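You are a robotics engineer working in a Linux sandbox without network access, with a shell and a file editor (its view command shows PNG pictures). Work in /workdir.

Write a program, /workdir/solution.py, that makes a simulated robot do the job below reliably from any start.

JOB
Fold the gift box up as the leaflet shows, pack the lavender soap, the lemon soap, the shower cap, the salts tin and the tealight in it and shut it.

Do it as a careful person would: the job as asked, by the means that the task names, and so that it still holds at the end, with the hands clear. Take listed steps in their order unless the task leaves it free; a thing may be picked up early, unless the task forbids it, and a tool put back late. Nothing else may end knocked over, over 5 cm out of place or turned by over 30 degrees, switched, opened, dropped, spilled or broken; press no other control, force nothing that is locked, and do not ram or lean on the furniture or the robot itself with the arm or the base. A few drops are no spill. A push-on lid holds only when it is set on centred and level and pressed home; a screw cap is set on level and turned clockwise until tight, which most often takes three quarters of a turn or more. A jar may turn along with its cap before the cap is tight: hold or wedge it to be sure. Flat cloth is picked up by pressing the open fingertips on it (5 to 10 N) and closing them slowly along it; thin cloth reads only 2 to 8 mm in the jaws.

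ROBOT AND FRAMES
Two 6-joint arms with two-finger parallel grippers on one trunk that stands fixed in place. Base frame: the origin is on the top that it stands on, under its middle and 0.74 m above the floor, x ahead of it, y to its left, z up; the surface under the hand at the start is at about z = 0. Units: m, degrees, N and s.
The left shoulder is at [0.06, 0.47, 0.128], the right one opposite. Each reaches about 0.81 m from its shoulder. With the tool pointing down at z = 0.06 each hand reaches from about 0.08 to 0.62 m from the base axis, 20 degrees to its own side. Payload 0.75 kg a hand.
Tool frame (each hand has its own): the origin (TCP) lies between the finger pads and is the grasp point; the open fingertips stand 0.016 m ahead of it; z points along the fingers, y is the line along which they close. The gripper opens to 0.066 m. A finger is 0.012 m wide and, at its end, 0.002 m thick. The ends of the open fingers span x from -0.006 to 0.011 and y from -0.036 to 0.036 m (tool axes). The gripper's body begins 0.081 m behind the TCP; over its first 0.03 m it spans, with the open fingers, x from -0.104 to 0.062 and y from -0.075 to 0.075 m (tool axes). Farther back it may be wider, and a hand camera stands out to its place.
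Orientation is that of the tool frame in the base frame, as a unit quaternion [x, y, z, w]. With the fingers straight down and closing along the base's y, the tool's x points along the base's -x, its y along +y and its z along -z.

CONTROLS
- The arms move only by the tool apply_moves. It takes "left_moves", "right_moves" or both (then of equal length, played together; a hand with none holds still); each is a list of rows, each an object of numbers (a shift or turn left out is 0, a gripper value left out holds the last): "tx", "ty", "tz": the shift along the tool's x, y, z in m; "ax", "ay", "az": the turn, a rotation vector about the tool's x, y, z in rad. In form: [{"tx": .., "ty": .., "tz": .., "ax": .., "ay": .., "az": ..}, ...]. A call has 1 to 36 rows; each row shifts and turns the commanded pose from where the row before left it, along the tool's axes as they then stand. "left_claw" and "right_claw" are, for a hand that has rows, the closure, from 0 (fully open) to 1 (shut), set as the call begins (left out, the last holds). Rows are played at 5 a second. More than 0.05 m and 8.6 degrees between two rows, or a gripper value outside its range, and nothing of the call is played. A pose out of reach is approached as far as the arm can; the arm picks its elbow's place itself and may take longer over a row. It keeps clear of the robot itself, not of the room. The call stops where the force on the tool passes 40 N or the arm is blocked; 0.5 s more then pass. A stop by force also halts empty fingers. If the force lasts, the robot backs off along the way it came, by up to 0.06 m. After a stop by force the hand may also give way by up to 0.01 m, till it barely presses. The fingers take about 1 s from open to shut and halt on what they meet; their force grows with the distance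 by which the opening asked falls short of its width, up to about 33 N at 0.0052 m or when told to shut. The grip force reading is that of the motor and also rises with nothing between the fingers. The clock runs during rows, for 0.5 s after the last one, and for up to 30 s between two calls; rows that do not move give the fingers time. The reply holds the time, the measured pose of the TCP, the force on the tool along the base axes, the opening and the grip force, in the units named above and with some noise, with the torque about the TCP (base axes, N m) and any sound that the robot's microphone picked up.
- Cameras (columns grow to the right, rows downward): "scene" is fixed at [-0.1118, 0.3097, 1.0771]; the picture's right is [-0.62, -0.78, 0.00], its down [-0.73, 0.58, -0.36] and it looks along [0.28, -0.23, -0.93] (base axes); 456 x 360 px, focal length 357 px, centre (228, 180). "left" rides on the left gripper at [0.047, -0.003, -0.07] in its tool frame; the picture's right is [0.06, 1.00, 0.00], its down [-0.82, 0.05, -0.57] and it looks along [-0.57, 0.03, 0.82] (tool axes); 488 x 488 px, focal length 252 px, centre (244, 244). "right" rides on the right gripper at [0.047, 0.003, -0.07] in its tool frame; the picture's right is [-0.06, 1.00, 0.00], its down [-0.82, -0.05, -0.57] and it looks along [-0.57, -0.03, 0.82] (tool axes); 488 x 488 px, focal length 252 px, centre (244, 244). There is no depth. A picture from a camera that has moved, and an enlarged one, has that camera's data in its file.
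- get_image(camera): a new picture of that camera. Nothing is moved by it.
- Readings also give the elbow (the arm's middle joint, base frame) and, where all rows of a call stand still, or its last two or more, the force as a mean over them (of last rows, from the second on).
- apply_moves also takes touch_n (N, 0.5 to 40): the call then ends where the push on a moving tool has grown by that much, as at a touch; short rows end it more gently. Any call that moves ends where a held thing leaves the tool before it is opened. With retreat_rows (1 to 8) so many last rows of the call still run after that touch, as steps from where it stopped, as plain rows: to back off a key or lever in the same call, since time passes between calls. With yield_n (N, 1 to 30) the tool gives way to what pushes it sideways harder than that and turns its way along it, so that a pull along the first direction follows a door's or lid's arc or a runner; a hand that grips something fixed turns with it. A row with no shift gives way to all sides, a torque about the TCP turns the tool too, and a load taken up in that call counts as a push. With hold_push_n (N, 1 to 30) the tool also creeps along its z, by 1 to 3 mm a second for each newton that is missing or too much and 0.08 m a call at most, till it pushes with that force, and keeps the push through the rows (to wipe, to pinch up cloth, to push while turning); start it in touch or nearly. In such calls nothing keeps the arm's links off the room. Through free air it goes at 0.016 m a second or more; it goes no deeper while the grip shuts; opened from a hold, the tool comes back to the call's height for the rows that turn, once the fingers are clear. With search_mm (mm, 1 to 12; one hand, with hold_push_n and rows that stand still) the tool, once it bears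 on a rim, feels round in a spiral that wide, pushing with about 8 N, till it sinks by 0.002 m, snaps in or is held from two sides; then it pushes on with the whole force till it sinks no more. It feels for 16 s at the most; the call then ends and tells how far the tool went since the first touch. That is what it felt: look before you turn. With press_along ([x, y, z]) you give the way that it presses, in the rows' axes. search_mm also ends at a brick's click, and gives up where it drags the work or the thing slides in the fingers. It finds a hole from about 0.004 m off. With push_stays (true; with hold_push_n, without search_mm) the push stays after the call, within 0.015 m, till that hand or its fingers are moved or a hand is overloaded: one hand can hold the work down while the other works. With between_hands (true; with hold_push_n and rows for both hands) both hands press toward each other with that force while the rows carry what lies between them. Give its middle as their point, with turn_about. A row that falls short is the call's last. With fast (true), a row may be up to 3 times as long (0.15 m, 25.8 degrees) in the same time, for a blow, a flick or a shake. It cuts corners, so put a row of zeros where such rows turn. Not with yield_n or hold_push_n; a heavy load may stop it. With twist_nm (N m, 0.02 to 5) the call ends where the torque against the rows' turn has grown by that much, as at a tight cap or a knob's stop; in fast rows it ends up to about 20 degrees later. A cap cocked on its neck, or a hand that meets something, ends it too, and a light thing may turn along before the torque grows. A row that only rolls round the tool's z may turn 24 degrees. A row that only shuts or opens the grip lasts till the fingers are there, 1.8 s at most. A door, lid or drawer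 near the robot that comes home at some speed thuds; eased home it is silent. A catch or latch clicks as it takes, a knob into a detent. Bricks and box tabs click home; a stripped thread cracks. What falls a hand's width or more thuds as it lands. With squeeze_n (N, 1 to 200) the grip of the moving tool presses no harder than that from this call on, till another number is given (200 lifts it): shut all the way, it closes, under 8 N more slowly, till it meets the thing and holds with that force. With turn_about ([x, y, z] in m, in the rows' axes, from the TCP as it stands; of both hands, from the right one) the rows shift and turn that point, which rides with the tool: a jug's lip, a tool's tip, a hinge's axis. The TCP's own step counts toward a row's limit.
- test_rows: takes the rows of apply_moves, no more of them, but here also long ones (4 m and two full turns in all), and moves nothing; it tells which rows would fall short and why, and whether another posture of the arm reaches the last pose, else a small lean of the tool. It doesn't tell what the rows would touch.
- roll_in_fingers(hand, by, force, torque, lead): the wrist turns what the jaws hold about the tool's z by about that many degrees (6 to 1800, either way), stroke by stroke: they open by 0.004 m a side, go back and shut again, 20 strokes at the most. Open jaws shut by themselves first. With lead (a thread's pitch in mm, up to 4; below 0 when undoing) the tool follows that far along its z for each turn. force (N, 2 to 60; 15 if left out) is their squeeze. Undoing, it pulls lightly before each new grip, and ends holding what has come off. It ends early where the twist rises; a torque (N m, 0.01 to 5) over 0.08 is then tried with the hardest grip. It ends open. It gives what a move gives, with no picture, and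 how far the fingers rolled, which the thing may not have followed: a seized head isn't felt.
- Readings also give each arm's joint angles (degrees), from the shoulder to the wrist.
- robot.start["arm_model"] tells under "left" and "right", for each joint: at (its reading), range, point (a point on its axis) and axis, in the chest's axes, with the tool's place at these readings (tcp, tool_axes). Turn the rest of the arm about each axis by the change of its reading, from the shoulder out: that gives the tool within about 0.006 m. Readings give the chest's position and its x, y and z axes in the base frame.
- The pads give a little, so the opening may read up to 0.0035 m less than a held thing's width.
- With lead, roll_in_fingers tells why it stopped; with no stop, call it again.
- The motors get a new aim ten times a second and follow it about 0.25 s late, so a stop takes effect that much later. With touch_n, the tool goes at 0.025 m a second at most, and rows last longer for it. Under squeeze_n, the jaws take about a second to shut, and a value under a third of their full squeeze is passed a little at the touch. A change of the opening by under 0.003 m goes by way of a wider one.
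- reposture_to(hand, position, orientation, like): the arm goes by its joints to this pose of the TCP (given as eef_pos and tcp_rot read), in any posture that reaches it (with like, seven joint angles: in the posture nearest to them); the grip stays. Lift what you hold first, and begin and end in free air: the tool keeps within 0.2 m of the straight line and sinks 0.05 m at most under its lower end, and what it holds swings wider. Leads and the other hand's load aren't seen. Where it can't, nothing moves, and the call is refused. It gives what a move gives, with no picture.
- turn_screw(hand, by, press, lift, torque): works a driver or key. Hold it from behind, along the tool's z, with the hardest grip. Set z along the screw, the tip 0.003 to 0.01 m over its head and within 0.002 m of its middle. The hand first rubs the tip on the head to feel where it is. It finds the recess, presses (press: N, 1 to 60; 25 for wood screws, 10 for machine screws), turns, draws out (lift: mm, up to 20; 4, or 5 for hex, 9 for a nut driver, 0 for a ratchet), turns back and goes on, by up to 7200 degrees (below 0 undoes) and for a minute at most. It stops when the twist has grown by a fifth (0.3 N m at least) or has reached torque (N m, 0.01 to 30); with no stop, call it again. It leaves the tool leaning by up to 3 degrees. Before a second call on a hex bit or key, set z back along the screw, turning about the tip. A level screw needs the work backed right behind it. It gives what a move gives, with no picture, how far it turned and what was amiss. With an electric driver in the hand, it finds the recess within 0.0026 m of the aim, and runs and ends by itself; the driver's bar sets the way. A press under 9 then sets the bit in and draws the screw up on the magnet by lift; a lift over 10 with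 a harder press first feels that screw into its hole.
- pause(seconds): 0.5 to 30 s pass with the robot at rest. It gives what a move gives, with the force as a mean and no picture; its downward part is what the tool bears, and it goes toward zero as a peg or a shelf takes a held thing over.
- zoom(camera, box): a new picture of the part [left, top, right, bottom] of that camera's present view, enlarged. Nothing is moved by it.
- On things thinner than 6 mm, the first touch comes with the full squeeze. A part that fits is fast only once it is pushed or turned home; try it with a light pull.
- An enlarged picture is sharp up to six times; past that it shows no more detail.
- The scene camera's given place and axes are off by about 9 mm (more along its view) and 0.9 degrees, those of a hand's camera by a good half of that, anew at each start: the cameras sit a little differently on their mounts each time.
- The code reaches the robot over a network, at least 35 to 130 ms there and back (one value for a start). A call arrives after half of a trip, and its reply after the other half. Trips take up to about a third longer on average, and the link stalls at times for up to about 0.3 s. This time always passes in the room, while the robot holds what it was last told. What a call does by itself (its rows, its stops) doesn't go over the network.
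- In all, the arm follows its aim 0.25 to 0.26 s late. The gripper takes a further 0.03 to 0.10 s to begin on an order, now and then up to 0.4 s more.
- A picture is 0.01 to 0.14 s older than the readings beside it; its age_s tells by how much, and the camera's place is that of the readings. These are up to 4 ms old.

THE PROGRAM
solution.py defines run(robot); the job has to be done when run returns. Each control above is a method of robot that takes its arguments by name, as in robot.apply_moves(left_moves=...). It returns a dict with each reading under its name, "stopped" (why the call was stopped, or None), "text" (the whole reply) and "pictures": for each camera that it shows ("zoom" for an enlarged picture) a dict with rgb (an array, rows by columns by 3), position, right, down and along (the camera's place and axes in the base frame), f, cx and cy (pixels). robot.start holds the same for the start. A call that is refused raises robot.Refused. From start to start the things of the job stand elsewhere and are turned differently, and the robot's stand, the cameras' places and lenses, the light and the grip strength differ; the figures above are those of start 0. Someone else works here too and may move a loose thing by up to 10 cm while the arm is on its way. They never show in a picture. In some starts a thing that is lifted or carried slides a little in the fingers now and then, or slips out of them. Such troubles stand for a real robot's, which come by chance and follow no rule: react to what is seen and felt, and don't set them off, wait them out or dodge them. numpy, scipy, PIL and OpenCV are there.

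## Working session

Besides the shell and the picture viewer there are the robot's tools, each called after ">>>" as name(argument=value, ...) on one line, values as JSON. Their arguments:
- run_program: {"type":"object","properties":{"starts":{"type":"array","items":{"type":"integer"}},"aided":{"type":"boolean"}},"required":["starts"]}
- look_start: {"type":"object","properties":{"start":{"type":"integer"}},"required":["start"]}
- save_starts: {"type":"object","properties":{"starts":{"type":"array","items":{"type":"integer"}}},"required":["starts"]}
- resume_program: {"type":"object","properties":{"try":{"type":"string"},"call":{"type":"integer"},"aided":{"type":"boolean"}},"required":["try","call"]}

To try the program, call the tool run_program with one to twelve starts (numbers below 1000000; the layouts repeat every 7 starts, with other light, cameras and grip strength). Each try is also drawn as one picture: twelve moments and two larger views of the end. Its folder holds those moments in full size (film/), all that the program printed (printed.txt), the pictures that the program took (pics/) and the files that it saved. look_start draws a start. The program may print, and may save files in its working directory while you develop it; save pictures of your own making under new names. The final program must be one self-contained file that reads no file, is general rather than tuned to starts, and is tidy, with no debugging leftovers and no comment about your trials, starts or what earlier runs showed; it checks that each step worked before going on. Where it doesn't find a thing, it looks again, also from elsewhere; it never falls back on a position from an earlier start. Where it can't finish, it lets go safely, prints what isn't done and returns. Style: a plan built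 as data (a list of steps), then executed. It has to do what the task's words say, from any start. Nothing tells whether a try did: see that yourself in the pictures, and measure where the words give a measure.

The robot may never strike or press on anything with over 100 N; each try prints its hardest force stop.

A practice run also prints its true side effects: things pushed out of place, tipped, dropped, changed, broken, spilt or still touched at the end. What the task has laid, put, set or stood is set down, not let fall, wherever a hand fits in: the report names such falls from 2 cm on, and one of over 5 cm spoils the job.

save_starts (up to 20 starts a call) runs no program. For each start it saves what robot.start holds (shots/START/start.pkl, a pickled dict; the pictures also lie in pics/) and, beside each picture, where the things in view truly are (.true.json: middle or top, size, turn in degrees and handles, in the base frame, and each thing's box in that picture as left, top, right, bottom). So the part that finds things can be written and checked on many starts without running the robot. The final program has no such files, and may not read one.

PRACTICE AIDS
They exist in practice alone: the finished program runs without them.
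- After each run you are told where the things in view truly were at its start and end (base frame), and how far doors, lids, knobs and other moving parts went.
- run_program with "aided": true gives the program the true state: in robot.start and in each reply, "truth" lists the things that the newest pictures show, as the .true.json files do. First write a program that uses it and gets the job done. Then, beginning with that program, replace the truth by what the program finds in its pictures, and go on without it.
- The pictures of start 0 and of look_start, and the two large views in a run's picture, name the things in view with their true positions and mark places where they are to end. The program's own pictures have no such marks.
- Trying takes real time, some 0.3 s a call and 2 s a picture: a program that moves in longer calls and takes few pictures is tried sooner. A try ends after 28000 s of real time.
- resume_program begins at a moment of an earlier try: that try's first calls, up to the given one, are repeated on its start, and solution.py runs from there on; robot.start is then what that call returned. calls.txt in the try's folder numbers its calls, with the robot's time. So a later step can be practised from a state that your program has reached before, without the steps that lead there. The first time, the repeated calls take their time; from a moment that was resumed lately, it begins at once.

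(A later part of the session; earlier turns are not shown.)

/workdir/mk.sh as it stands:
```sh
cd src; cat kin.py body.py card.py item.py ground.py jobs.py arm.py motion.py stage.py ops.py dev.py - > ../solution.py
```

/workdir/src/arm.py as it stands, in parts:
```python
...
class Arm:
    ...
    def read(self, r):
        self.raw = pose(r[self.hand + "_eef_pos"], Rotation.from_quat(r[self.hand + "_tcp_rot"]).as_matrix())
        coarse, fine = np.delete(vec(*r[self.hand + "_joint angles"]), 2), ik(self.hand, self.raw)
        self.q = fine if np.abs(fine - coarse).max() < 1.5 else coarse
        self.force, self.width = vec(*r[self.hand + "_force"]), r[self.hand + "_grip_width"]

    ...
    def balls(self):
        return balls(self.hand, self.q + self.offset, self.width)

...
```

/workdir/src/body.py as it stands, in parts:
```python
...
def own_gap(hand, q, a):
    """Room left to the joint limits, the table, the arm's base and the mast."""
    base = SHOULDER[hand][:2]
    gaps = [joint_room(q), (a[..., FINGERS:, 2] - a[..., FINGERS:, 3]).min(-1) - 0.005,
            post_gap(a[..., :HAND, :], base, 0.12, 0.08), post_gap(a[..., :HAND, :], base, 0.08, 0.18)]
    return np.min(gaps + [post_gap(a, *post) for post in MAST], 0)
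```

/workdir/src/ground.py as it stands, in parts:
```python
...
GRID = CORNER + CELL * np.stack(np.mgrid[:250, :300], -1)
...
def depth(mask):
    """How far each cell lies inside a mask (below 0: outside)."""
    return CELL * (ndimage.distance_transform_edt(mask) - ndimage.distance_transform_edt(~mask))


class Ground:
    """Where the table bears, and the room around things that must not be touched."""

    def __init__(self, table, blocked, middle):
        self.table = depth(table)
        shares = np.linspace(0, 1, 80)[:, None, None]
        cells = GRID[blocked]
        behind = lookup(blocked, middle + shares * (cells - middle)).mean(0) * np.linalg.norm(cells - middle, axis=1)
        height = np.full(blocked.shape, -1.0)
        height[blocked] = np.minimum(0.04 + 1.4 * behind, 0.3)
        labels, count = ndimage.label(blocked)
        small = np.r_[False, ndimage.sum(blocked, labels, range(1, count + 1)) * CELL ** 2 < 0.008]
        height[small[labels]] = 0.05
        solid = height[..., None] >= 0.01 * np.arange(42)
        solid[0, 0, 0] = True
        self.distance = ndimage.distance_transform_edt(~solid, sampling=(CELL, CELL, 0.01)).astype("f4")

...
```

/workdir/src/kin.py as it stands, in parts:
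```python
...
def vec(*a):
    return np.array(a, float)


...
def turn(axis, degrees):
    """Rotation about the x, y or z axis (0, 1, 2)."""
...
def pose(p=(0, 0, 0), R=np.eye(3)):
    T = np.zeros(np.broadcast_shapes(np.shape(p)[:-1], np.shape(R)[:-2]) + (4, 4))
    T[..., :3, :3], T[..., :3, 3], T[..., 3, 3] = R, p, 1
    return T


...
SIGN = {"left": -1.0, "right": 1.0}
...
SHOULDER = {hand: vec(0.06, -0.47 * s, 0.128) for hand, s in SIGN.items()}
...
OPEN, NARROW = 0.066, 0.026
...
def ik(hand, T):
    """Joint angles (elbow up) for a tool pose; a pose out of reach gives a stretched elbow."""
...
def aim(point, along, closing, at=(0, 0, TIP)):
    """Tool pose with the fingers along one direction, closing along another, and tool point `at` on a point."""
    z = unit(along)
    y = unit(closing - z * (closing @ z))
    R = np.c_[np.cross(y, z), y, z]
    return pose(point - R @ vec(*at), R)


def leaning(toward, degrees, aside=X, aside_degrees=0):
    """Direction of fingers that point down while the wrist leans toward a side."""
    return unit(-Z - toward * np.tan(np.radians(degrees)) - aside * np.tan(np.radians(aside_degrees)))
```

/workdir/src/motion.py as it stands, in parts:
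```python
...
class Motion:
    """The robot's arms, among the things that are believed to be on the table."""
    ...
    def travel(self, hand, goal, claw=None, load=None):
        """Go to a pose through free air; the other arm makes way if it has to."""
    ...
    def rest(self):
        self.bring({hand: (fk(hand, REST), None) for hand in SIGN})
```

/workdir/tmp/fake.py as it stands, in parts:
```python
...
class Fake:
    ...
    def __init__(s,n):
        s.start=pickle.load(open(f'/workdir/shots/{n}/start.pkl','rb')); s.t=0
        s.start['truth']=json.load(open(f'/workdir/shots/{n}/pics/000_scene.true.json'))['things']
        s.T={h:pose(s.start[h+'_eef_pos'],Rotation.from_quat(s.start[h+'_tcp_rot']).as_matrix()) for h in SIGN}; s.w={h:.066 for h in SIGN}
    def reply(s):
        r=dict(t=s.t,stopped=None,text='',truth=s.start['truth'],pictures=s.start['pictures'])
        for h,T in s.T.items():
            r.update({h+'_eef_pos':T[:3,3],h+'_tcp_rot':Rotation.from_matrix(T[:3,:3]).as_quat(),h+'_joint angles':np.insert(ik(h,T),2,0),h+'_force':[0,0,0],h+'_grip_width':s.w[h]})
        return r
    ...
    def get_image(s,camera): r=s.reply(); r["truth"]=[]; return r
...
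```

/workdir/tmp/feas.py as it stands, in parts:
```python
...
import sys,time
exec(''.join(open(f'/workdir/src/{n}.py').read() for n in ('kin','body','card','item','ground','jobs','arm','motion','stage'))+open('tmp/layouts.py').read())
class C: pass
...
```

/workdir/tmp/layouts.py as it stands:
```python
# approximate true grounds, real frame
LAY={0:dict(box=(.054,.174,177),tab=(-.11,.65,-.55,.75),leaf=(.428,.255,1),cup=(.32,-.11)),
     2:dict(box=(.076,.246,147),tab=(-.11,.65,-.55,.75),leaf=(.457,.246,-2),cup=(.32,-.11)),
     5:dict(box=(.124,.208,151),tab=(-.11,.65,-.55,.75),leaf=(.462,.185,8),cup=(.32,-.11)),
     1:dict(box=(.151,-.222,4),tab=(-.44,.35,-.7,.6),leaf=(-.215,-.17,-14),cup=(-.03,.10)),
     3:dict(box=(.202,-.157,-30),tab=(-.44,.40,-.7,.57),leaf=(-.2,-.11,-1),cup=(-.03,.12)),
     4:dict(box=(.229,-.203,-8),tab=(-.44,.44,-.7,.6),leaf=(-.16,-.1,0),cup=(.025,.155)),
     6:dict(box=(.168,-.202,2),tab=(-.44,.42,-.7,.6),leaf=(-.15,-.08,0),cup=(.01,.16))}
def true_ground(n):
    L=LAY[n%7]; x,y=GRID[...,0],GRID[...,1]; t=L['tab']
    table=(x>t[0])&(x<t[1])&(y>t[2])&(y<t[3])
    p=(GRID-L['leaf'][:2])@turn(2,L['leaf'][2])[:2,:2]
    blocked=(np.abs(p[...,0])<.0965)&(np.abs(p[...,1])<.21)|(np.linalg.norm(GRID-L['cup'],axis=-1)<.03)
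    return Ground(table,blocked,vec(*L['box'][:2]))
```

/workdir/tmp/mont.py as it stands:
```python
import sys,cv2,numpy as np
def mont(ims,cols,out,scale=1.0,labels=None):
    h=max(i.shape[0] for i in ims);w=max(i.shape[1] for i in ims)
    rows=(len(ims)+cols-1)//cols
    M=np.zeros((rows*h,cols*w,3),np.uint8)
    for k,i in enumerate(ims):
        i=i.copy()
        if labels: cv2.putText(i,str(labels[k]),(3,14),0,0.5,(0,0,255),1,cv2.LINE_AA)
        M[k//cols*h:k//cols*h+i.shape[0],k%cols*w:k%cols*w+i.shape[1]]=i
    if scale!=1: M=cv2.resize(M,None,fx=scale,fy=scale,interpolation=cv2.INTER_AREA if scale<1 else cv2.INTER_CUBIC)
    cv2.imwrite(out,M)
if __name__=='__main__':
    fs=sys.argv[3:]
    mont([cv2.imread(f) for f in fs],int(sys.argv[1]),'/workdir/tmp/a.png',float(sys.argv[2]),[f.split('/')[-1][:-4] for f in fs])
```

View /workdir/tmp/a.png

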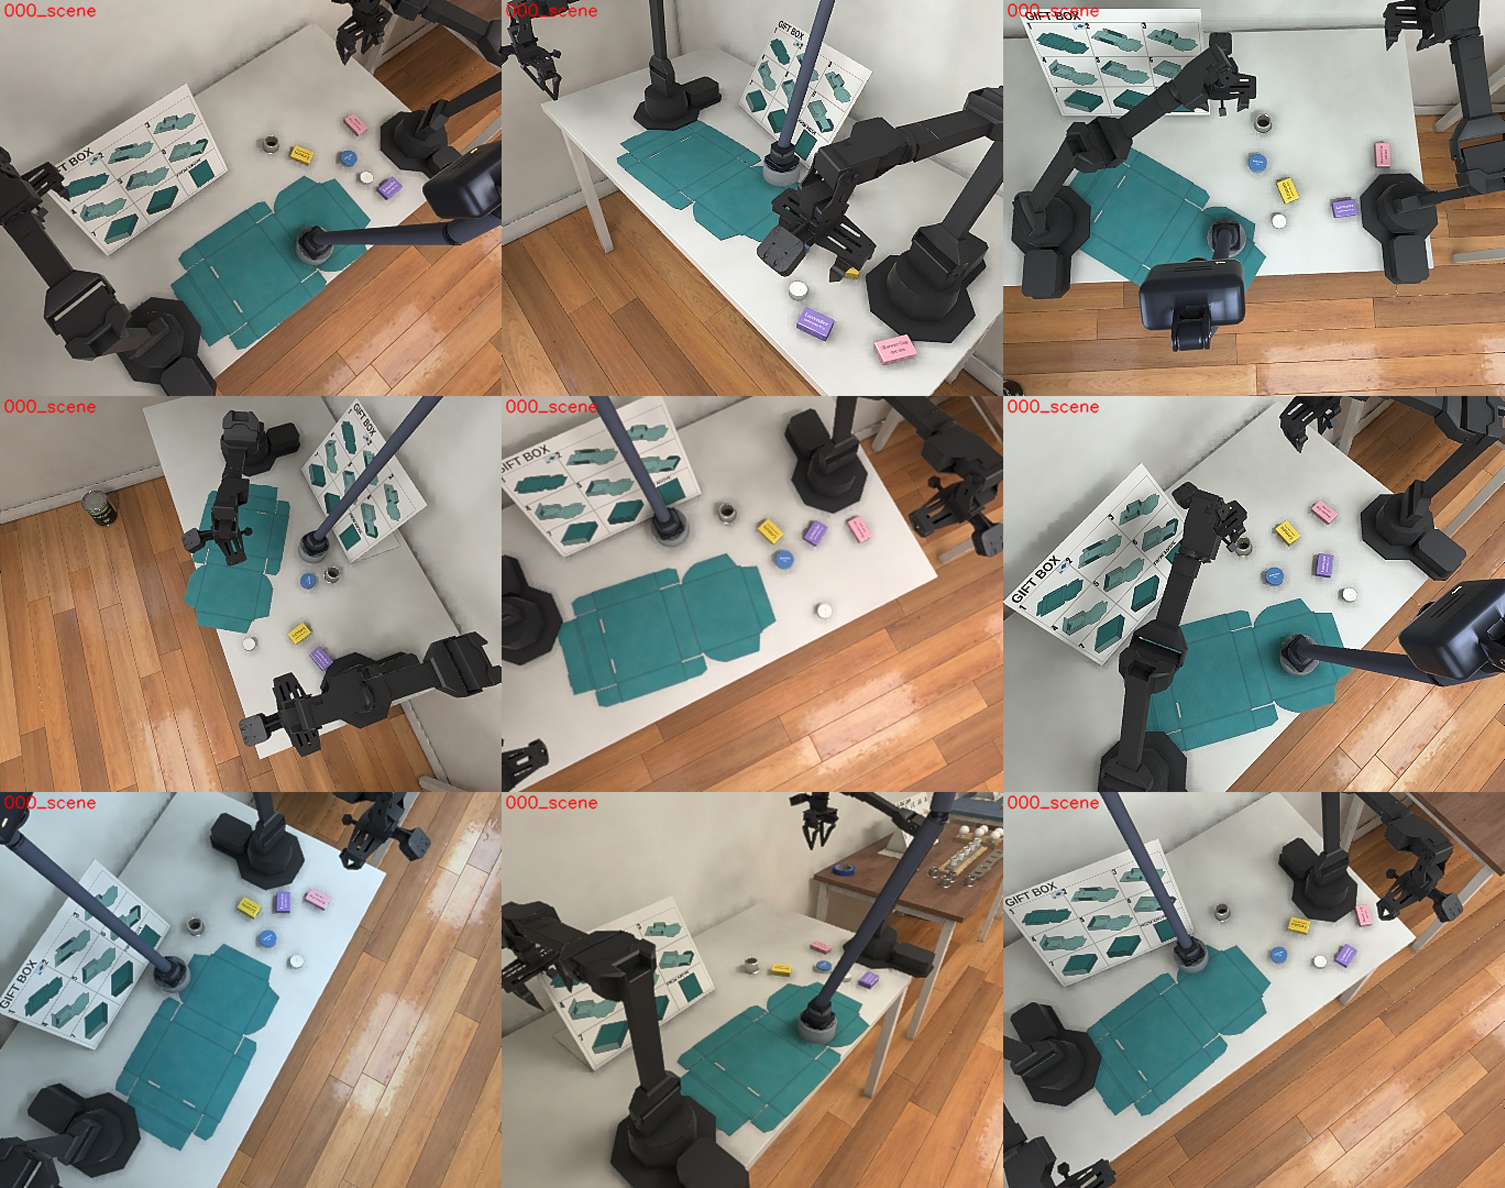

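```bash
cd /workdir && ls runs/067_start4/pics/*.png | wc -l; ls runs/067_start4/pics/*.png | xargs -n1 basename | tr '\n' ' '; echo; for r in 064 065 066 076; do ls runs/${r}_start4/pics/*.png | xargs -n1 basename | tr '\n' ' '; echo; done; f=$(ls runs/067_start4/pics/*.png | grep -v scene | grep -v /000_ | head -12); python3 tmp/mont.py 4 0.8 $f
```

```text
25
000_left.png 000_right.png 000_scene.png 001_scene.png 006_right.png 024_right.png 030_right.png 034_right.png 041_right.png 060_right.png 066_right.png 070_right.png 075_right.png 088_right.png 093_right.png 105_right.png 110_right.png 115_right.png 119_right.png 130_right.png 135_right.png 140_right.png 143_left.png 155_left.png 160_right.png 
535_scene.png 536_left.png 539_left.png 545_left.png 548_left.png 550_left.png 553_left.png 555_left.png 
556_left.png 558_left.png 561_left.png 564_left.png 568_left.png 578_left.png 583_left.png 587_left.png 589_scene.png 591_scene.png 594_right.png 596_right.png 598_right.png 600_right.png 603_right.png 606_right.png 608_left.png 609_scene.png 
579_left.png 580_left.png 585_left.png 589_left.png 591_scene.png 593_scene.png 596_right.png 598_right.png 600_right.png 602_right.png 605_right.png 608_right.png 610_left.png 611_scene.png 
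157_left.png 158_left.png 159_scene.png 162_left.png 168_left.png 173_left.png 176_right.png 182_right.png 185_right.png 189_right.png 192_right.png 194_right.png 196_right.png 198_right.png 200_right.png 202_right.png 204_right.png 206_right.png 208_right.png 209_right.png 211_right.png 214_right.png 216_right.png 218_right.png 220_right.png 223_right.png 224_right.png 226_right.png 229_right.png 231_right.png 233_right.png 235_right.png 237_right.png 239_right.png 241_right.png 243_right.png 245_right.png 247_right.png 248_right.png 249_scene.png 
```

View /workdir/tmp/a.png

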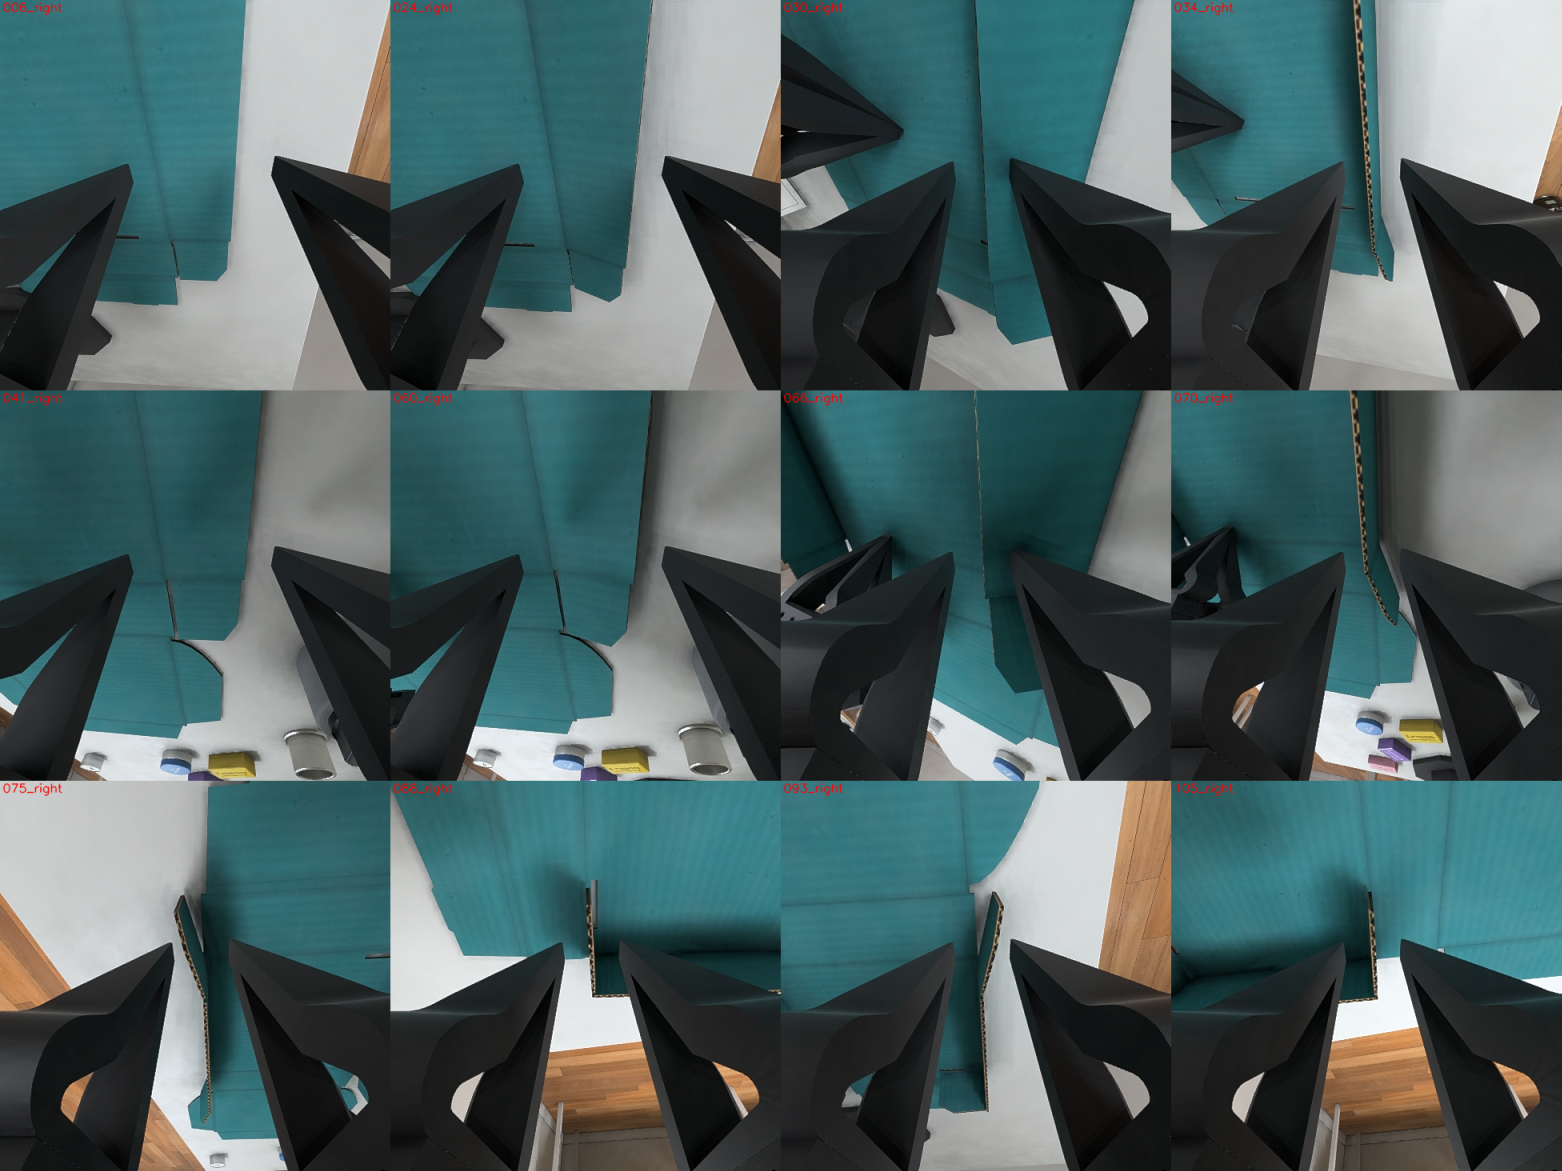

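```bash
cd /workdir && python3 - <<'EOF'
import pickle,json
exec(''.join(open(f'/workdir/src/{n}.py').read() for n in ('kin','body')))
np.set_printoptions(precision=3,suppress=True,linewidth=160)
for n in range(14):
    s=pickle.load(open(f'shots/{n}/start.pkl','rb')); T={}
    for c in ('scene','left','right'):
        for t in json.load(open(f'shots/{n}/pics/000_{c}.true.json'))['things']: T[t['name']]=t
    print(n,s['left_eef_pos'],s['right_eef_pos'],T['gift box']['centre'],T['gift box']['yaw'],[round(p['f']) for p in s['pictures'].values()],s['pictures']['left']['rgb'].shape,[ (k,T[k]['centre'],T[k].get('size'),T[k].get('yaw')) for k in T if 'leaf' in k])
print({k for k in T if not k.startswith('gift')}); print(s['pictures']['left'].keys())
for p,h,t in (((.33,.30,.32),180,-10),((.22,.24,.32),-90,0),((.14,.22,.32),0,10),((.30,.12,.32),90,0),((.3,.1,.32),-130,0)):
    d=turn(2,h)@X
    T=aim(vec(*p),leaning(d,t),np.cross(Z,d),(0,0,0)); q=ik('left',T); print(p,h,T[:3,0],q,own_gap('left',q,balls('left',q,OPEN)))
EOF
```

```text
0 [0.3972, 0.4704, 0.2596] [0.2988, -0.3572, 0.2633] [0.054, 0.174, 0.002] 177.0 [357, 252, 252] (488, 488, 3) [('leaflet', [0.428, 0.255, 0.133], [0.42, 0.193, 0.265], -89.0)]
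1 [0.3195, 0.3916, 0.2397] [0.3957, -0.4697, 0.2048] [0.151, -0.222, 0.002] 4.0 [400, 252, 252] (488, 488, 3) []
2 [0.2902, -0.0095, 0.2051] [0.3746, -0.4101, 0.3091] [0.076, 0.246, 0.002] 147.0 [372, 252, 252] (488, 488, 3) [('leaflet', [0.457, 0.246, 0.133], [0.42, 0.193, 0.265], -92.0)]
3 [0.2963, 0.4538, 0.2598] [0.2898, 0.0047, 0.2047] [0.202, -0.157, 0.002] -30.0 [299, 252, 252] (488, 488, 3) []
4 [0.3427, 0.4799, 0.3254] [0.396, -0.4698, 0.2043] [0.229, -0.203, 0.002] -8.0 [375, 252, 252] (488, 488, 3) []
5 [0.29, -0.0108, 0.2044] [0.2957, -0.2962, 0.3243] [0.124, 0.208, 0.002] 151.0 [371, 252, 252] (488, 488, 3) [('leaflet', [0.462, 0.185, 0.133], [0.42, 0.193, 0.265], -82.0)]
6 [0.3114, 0.4008, 0.3236] [0.3956, -0.4694, 0.2045] [0.168, -0.202, 0.002] 2.0 [363, 252, 252] (488, 488, 3) []
7 [0.3958, 0.4703, 0.2044] [0.3089, -0.428, 0.3367] [0.054, 0.174, 0.002] 177.0 [354, 252, 252] (488, 488, 3) [('leaflet', [0.428, 0.255, 0.133], [0.42, 0.193, 0.265], -89.0)]
8 [0.2995, 0.4293, 0.2769] [0.3957, -0.4696, 0.2047] [0.151, -0.222, 0.002] 4.0 [356, 252, 252] (488, 488, 3) []
9 [0.3962, 0.4693, 0.2047] [0.3192, -0.3237, 0.2975] [0.076, 0.246, 0.002] 147.0 [349, 252, 252] (488, 488, 3) [('leaflet', [0.457, 0.246, 0.133], [0.42, 0.193, 0.265], -92.0)]
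10 [0.2838, 0.308, 0.3073] [0.2901, 0.0021, 0.2045] [0.202, -0.157, 0.002] -30.0 [477, 252, 252] (488, 488, 3) []
11 [0.3373, 0.3358, 0.2847] [0.396, -0.4699, 0.2045] [0.229, -0.203, 0.002] -8.0 [358, 252, 252] (488, 488, 3) []
12 [0.3958, 0.4704, 0.2258] [0.3844, -0.4288, 0.2295] [0.124, 0.208, 0.002] 151.0 [348, 252, 252] (488, 488, 3) [('leaflet', [0.462, 0.185, 0.133], [0.42, 0.193, 0.265], -82.0)]
13 [0.3299, 0.3602, 0.3009] [0.29, 0.0016, 0.2045] [0.168, -0.202, 0.002] 2.0 [340, 252, 252] (488, 488, 3) []
{'tealight', 'shower cap', 'lemon soap', 'salts tin', 'lavender soap'}
dict_keys(['position', 'right', 'down', 'along', 'f', 'cx', 'cy', 'age_s', 'rgb'])
(0.33, 0.3, 0.32) 180 [ 0.985 -0.    -0.174] [  29.156    0.497   72.147    5.401  116.01  -148.841] 0.013980846982065231
(0.22, 0.24, 0.32) -90 [-0.  1.  0.] [ 55.176 -12.656  85.969  -0.    106.687 -34.824] 0.032625873685780904
(0.14, 0.22, 0.32) 0 [-0.985  0.     0.174] [ 65.349 -13.77   87.649   9.673 110.062  68.361] 0.025876137916564745
(0.3, 0.12, 0.32) 90 [-0. -1.  0.] [ 55.561  18.584  46.42   -0.    114.996 145.561] 0.016008889657111523
(0.3, 0.1, 0.32) -130 [0.643 0.766 0.   ] [ 57.031  24.039  37.609  -0.    118.351 -72.969] 0.009297670129063363
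```

```bash
cd /workdir && python3 - <<'EOF'
s=open('src/ground.py').read()
old=s[s.index('    def __init__(self, table, blocked, middle):'):s.index('        solid = height')]
s=s.replace(old,'''    def __init__(self, table, height):
        self.table = depth(table)
''')
open('src/ground.py','w').write(s)
s=open('tmp/layouts.py').read()
s=s[:s.index('    blocked=')]+'''    height=np.where((np.abs(p[...,0])<.0965)&(np.abs(p[...,1])<.21),np.minimum(.04+1.4*(.0965+p[...,0]*np.sign(L['leaf'][0])),.3),-1.)
    height[np.linalg.norm(GRID-L['cup'],axis=-1)<.03]=.05
    return Ground(table,height)
'''
open('tmp/layouts.py','w').write(s)
EOF
cat > tmp/e.py <<'EOF'
VIEWS=[((0.32, 0.29, 0.315), 180, -14), ((0.22, 0.24, 0.32), -90, 0), ((0.15, 0.22, 0.32), 0, 0), ((0.29, 0.13, 0.315), 90, -10)]
def run(robot):
    c=Motion(robot); log=[]
    far=np.min([np.linalg.norm(GRID-SHOULDER[h][:2],axis=-1) for h in SIGN],0)>0.22
    c.ground=Ground(far,np.where(far,.27,-1.))
    def shot(cam):
        r=robot.get_image(camera=cam); log.append(dict(cam=cam,pic=r['pictures'][cam],truth=r.get('truth'),q={h:a.q for h,a in c.arms.items()},raw={h:a.raw for h,a in c.arms.items()},w={h:a.width for h,a in c.arms.items()},t=c.reply['t']))
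    for k,(p,h,t) in enumerate(VIEWS):
        for hand,s in SIGN.items():
            d=turn(2,-s*h)@X
            c.travel(hand,aim(vec(*p)*(1,-s,1),leaning(d,t),np.cross(Z,d),(0,0,0)))
            shot(hand)
        if k in (0,2): shot('scene')
    c.rest(); shot('scene')
    pickle.dump(dict(start=robot.start,log=log),open('survey.pkl','wb'))
EOF
sh mk.sh < tmp/e.py; python3 tmp/fake.py 2; python3 tmp/fake.py 4
```

```text
Traceback (most recent call last):
  File "/workdir/tmp/fake.py", line 37, in <module>
    t=time.time(); f=Fake(int(sys.argv[1]) if len(sys.argv)>1 else 4); G['run'](f); print('ok sim',round(f.t),'cpu',round(time.time()-t,1))
                                                                       ~~~~~~~~^^^
  File "solution.py", line 1328, in run
    c.travel(hand,aim(vec(*p)*(1,-s,1),leaning(d,t),np.cross(Z,d),(0,0,0)))
    ~~~~~~~~^^^^^^^^^^^^^^^^^^^^^^^^^^^^^^^^^^^^^^^^^^^^^^^^^^^^^^^^^^^^^^^
  File "solution.py", line 852, in travel
    self.play({hand: path}, None, None if claw is None else {hand: claw}, load is not None)
    ~~~~~~~~~^^^^^^^^^^^^^^^^^^^^^^^^^^^^^^^^^^^^^^^^^^^^^^^^^^^^^^^^^^^^^^^^^^^^^^^^^^^^^^
  File "/workdir/tmp/fake.py", line 30, in _p
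    f=s.robot.r
      ^^^^^^^^^
AttributeError: 'Fake' object has no attribute 'r'
Traceback (most recent call last):
  File "/workdir/tmp/fake.py", line 37, in <module>
    t=time.time(); f=Fake(int(sys.argv[1]) if len(sys.argv)>1 else 4); G['run'](f); print('ok sim',round(f.t),'cpu',round(time.time()-t,1))
                                                                       ~~~~~~~~^^^
  File "solution.py", line 1328, in run
    c.travel(hand,aim(vec(*p)*(1,-s,1),leaning(d,t),np.cross(Z,d),(0,0,0)))
    ~~~~~~~~^^^^^^^^^^^^^^^^^^^^^^^^^^^^^^^^^^^^^^^^^^^^^^^^^^^^^^^^^^^^^^^
  File "solution.py", line 852, in travel
    self.play({hand: path}, None, None if claw is None else {hand: claw}, load is not None)
    ~~~~~~~~~^^^^^^^^^^^^^^^^^^^^^^^^^^^^^^^^^^^^^^^^^^^^^^^^^^^^^^^^^^^^^^^^^^^^^^^^^^^^^^
  File "/workdir/tmp/fake.py", line 30, in _p
    f=s.robot.r
      ^^^^^^^^^
AttributeError: 'Fake' object has no attribute 'r'
```

```bash
cd /workdir && sed -i "s/    f=s.robot.r$/    f=getattr(s.robot,'r',s.robot)/" tmp/fake.py; for n in 0 1 2 3 4 5 6 13; do python3 tmp/fake.py $n 2>&1 | tail -1; done
```

```text
ok sim 50 cpu 2.1
ok sim 50 cpu 1.5
ok sim 50 cpu 1.8
Trouble: no free way for the right hand
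ok sim 50 cpu 1.3
ok sim 50 cpu 2.0
ok sim 50 cpu 1.7
Trouble: no free way for the right hand
```

```bash
cd /workdir && python3 - <<'EOF'
s=open('tmp/e.py').read()
s=s.replace("""    c.ground=Ground(far,np.where(far,.27,-1.))""","""    for a in c.arms.values(): far&=np.linalg.norm(GRID-a.pose[:2,3],axis=-1)>.08
    c.ground=Ground(far,np.where(far,.24,-1.))""")
open('tmp/e.py','w').write(s)
EOF
sh mk.sh < tmp/e.py; for n in 0 2 3 5 7 10 13; do python3 tmp/fake.py $n 2>&1 | tail -1; done
```

```text
ok sim 49 cpu 1.9
ok sim 50 cpu 1.8
ok sim 50 cpu 1.6
ok sim 50 cpu 1.1
ok sim 49 cpu 1.3
ok sim 50 cpu 1.9
ok sim 50 cpu 1.9
```

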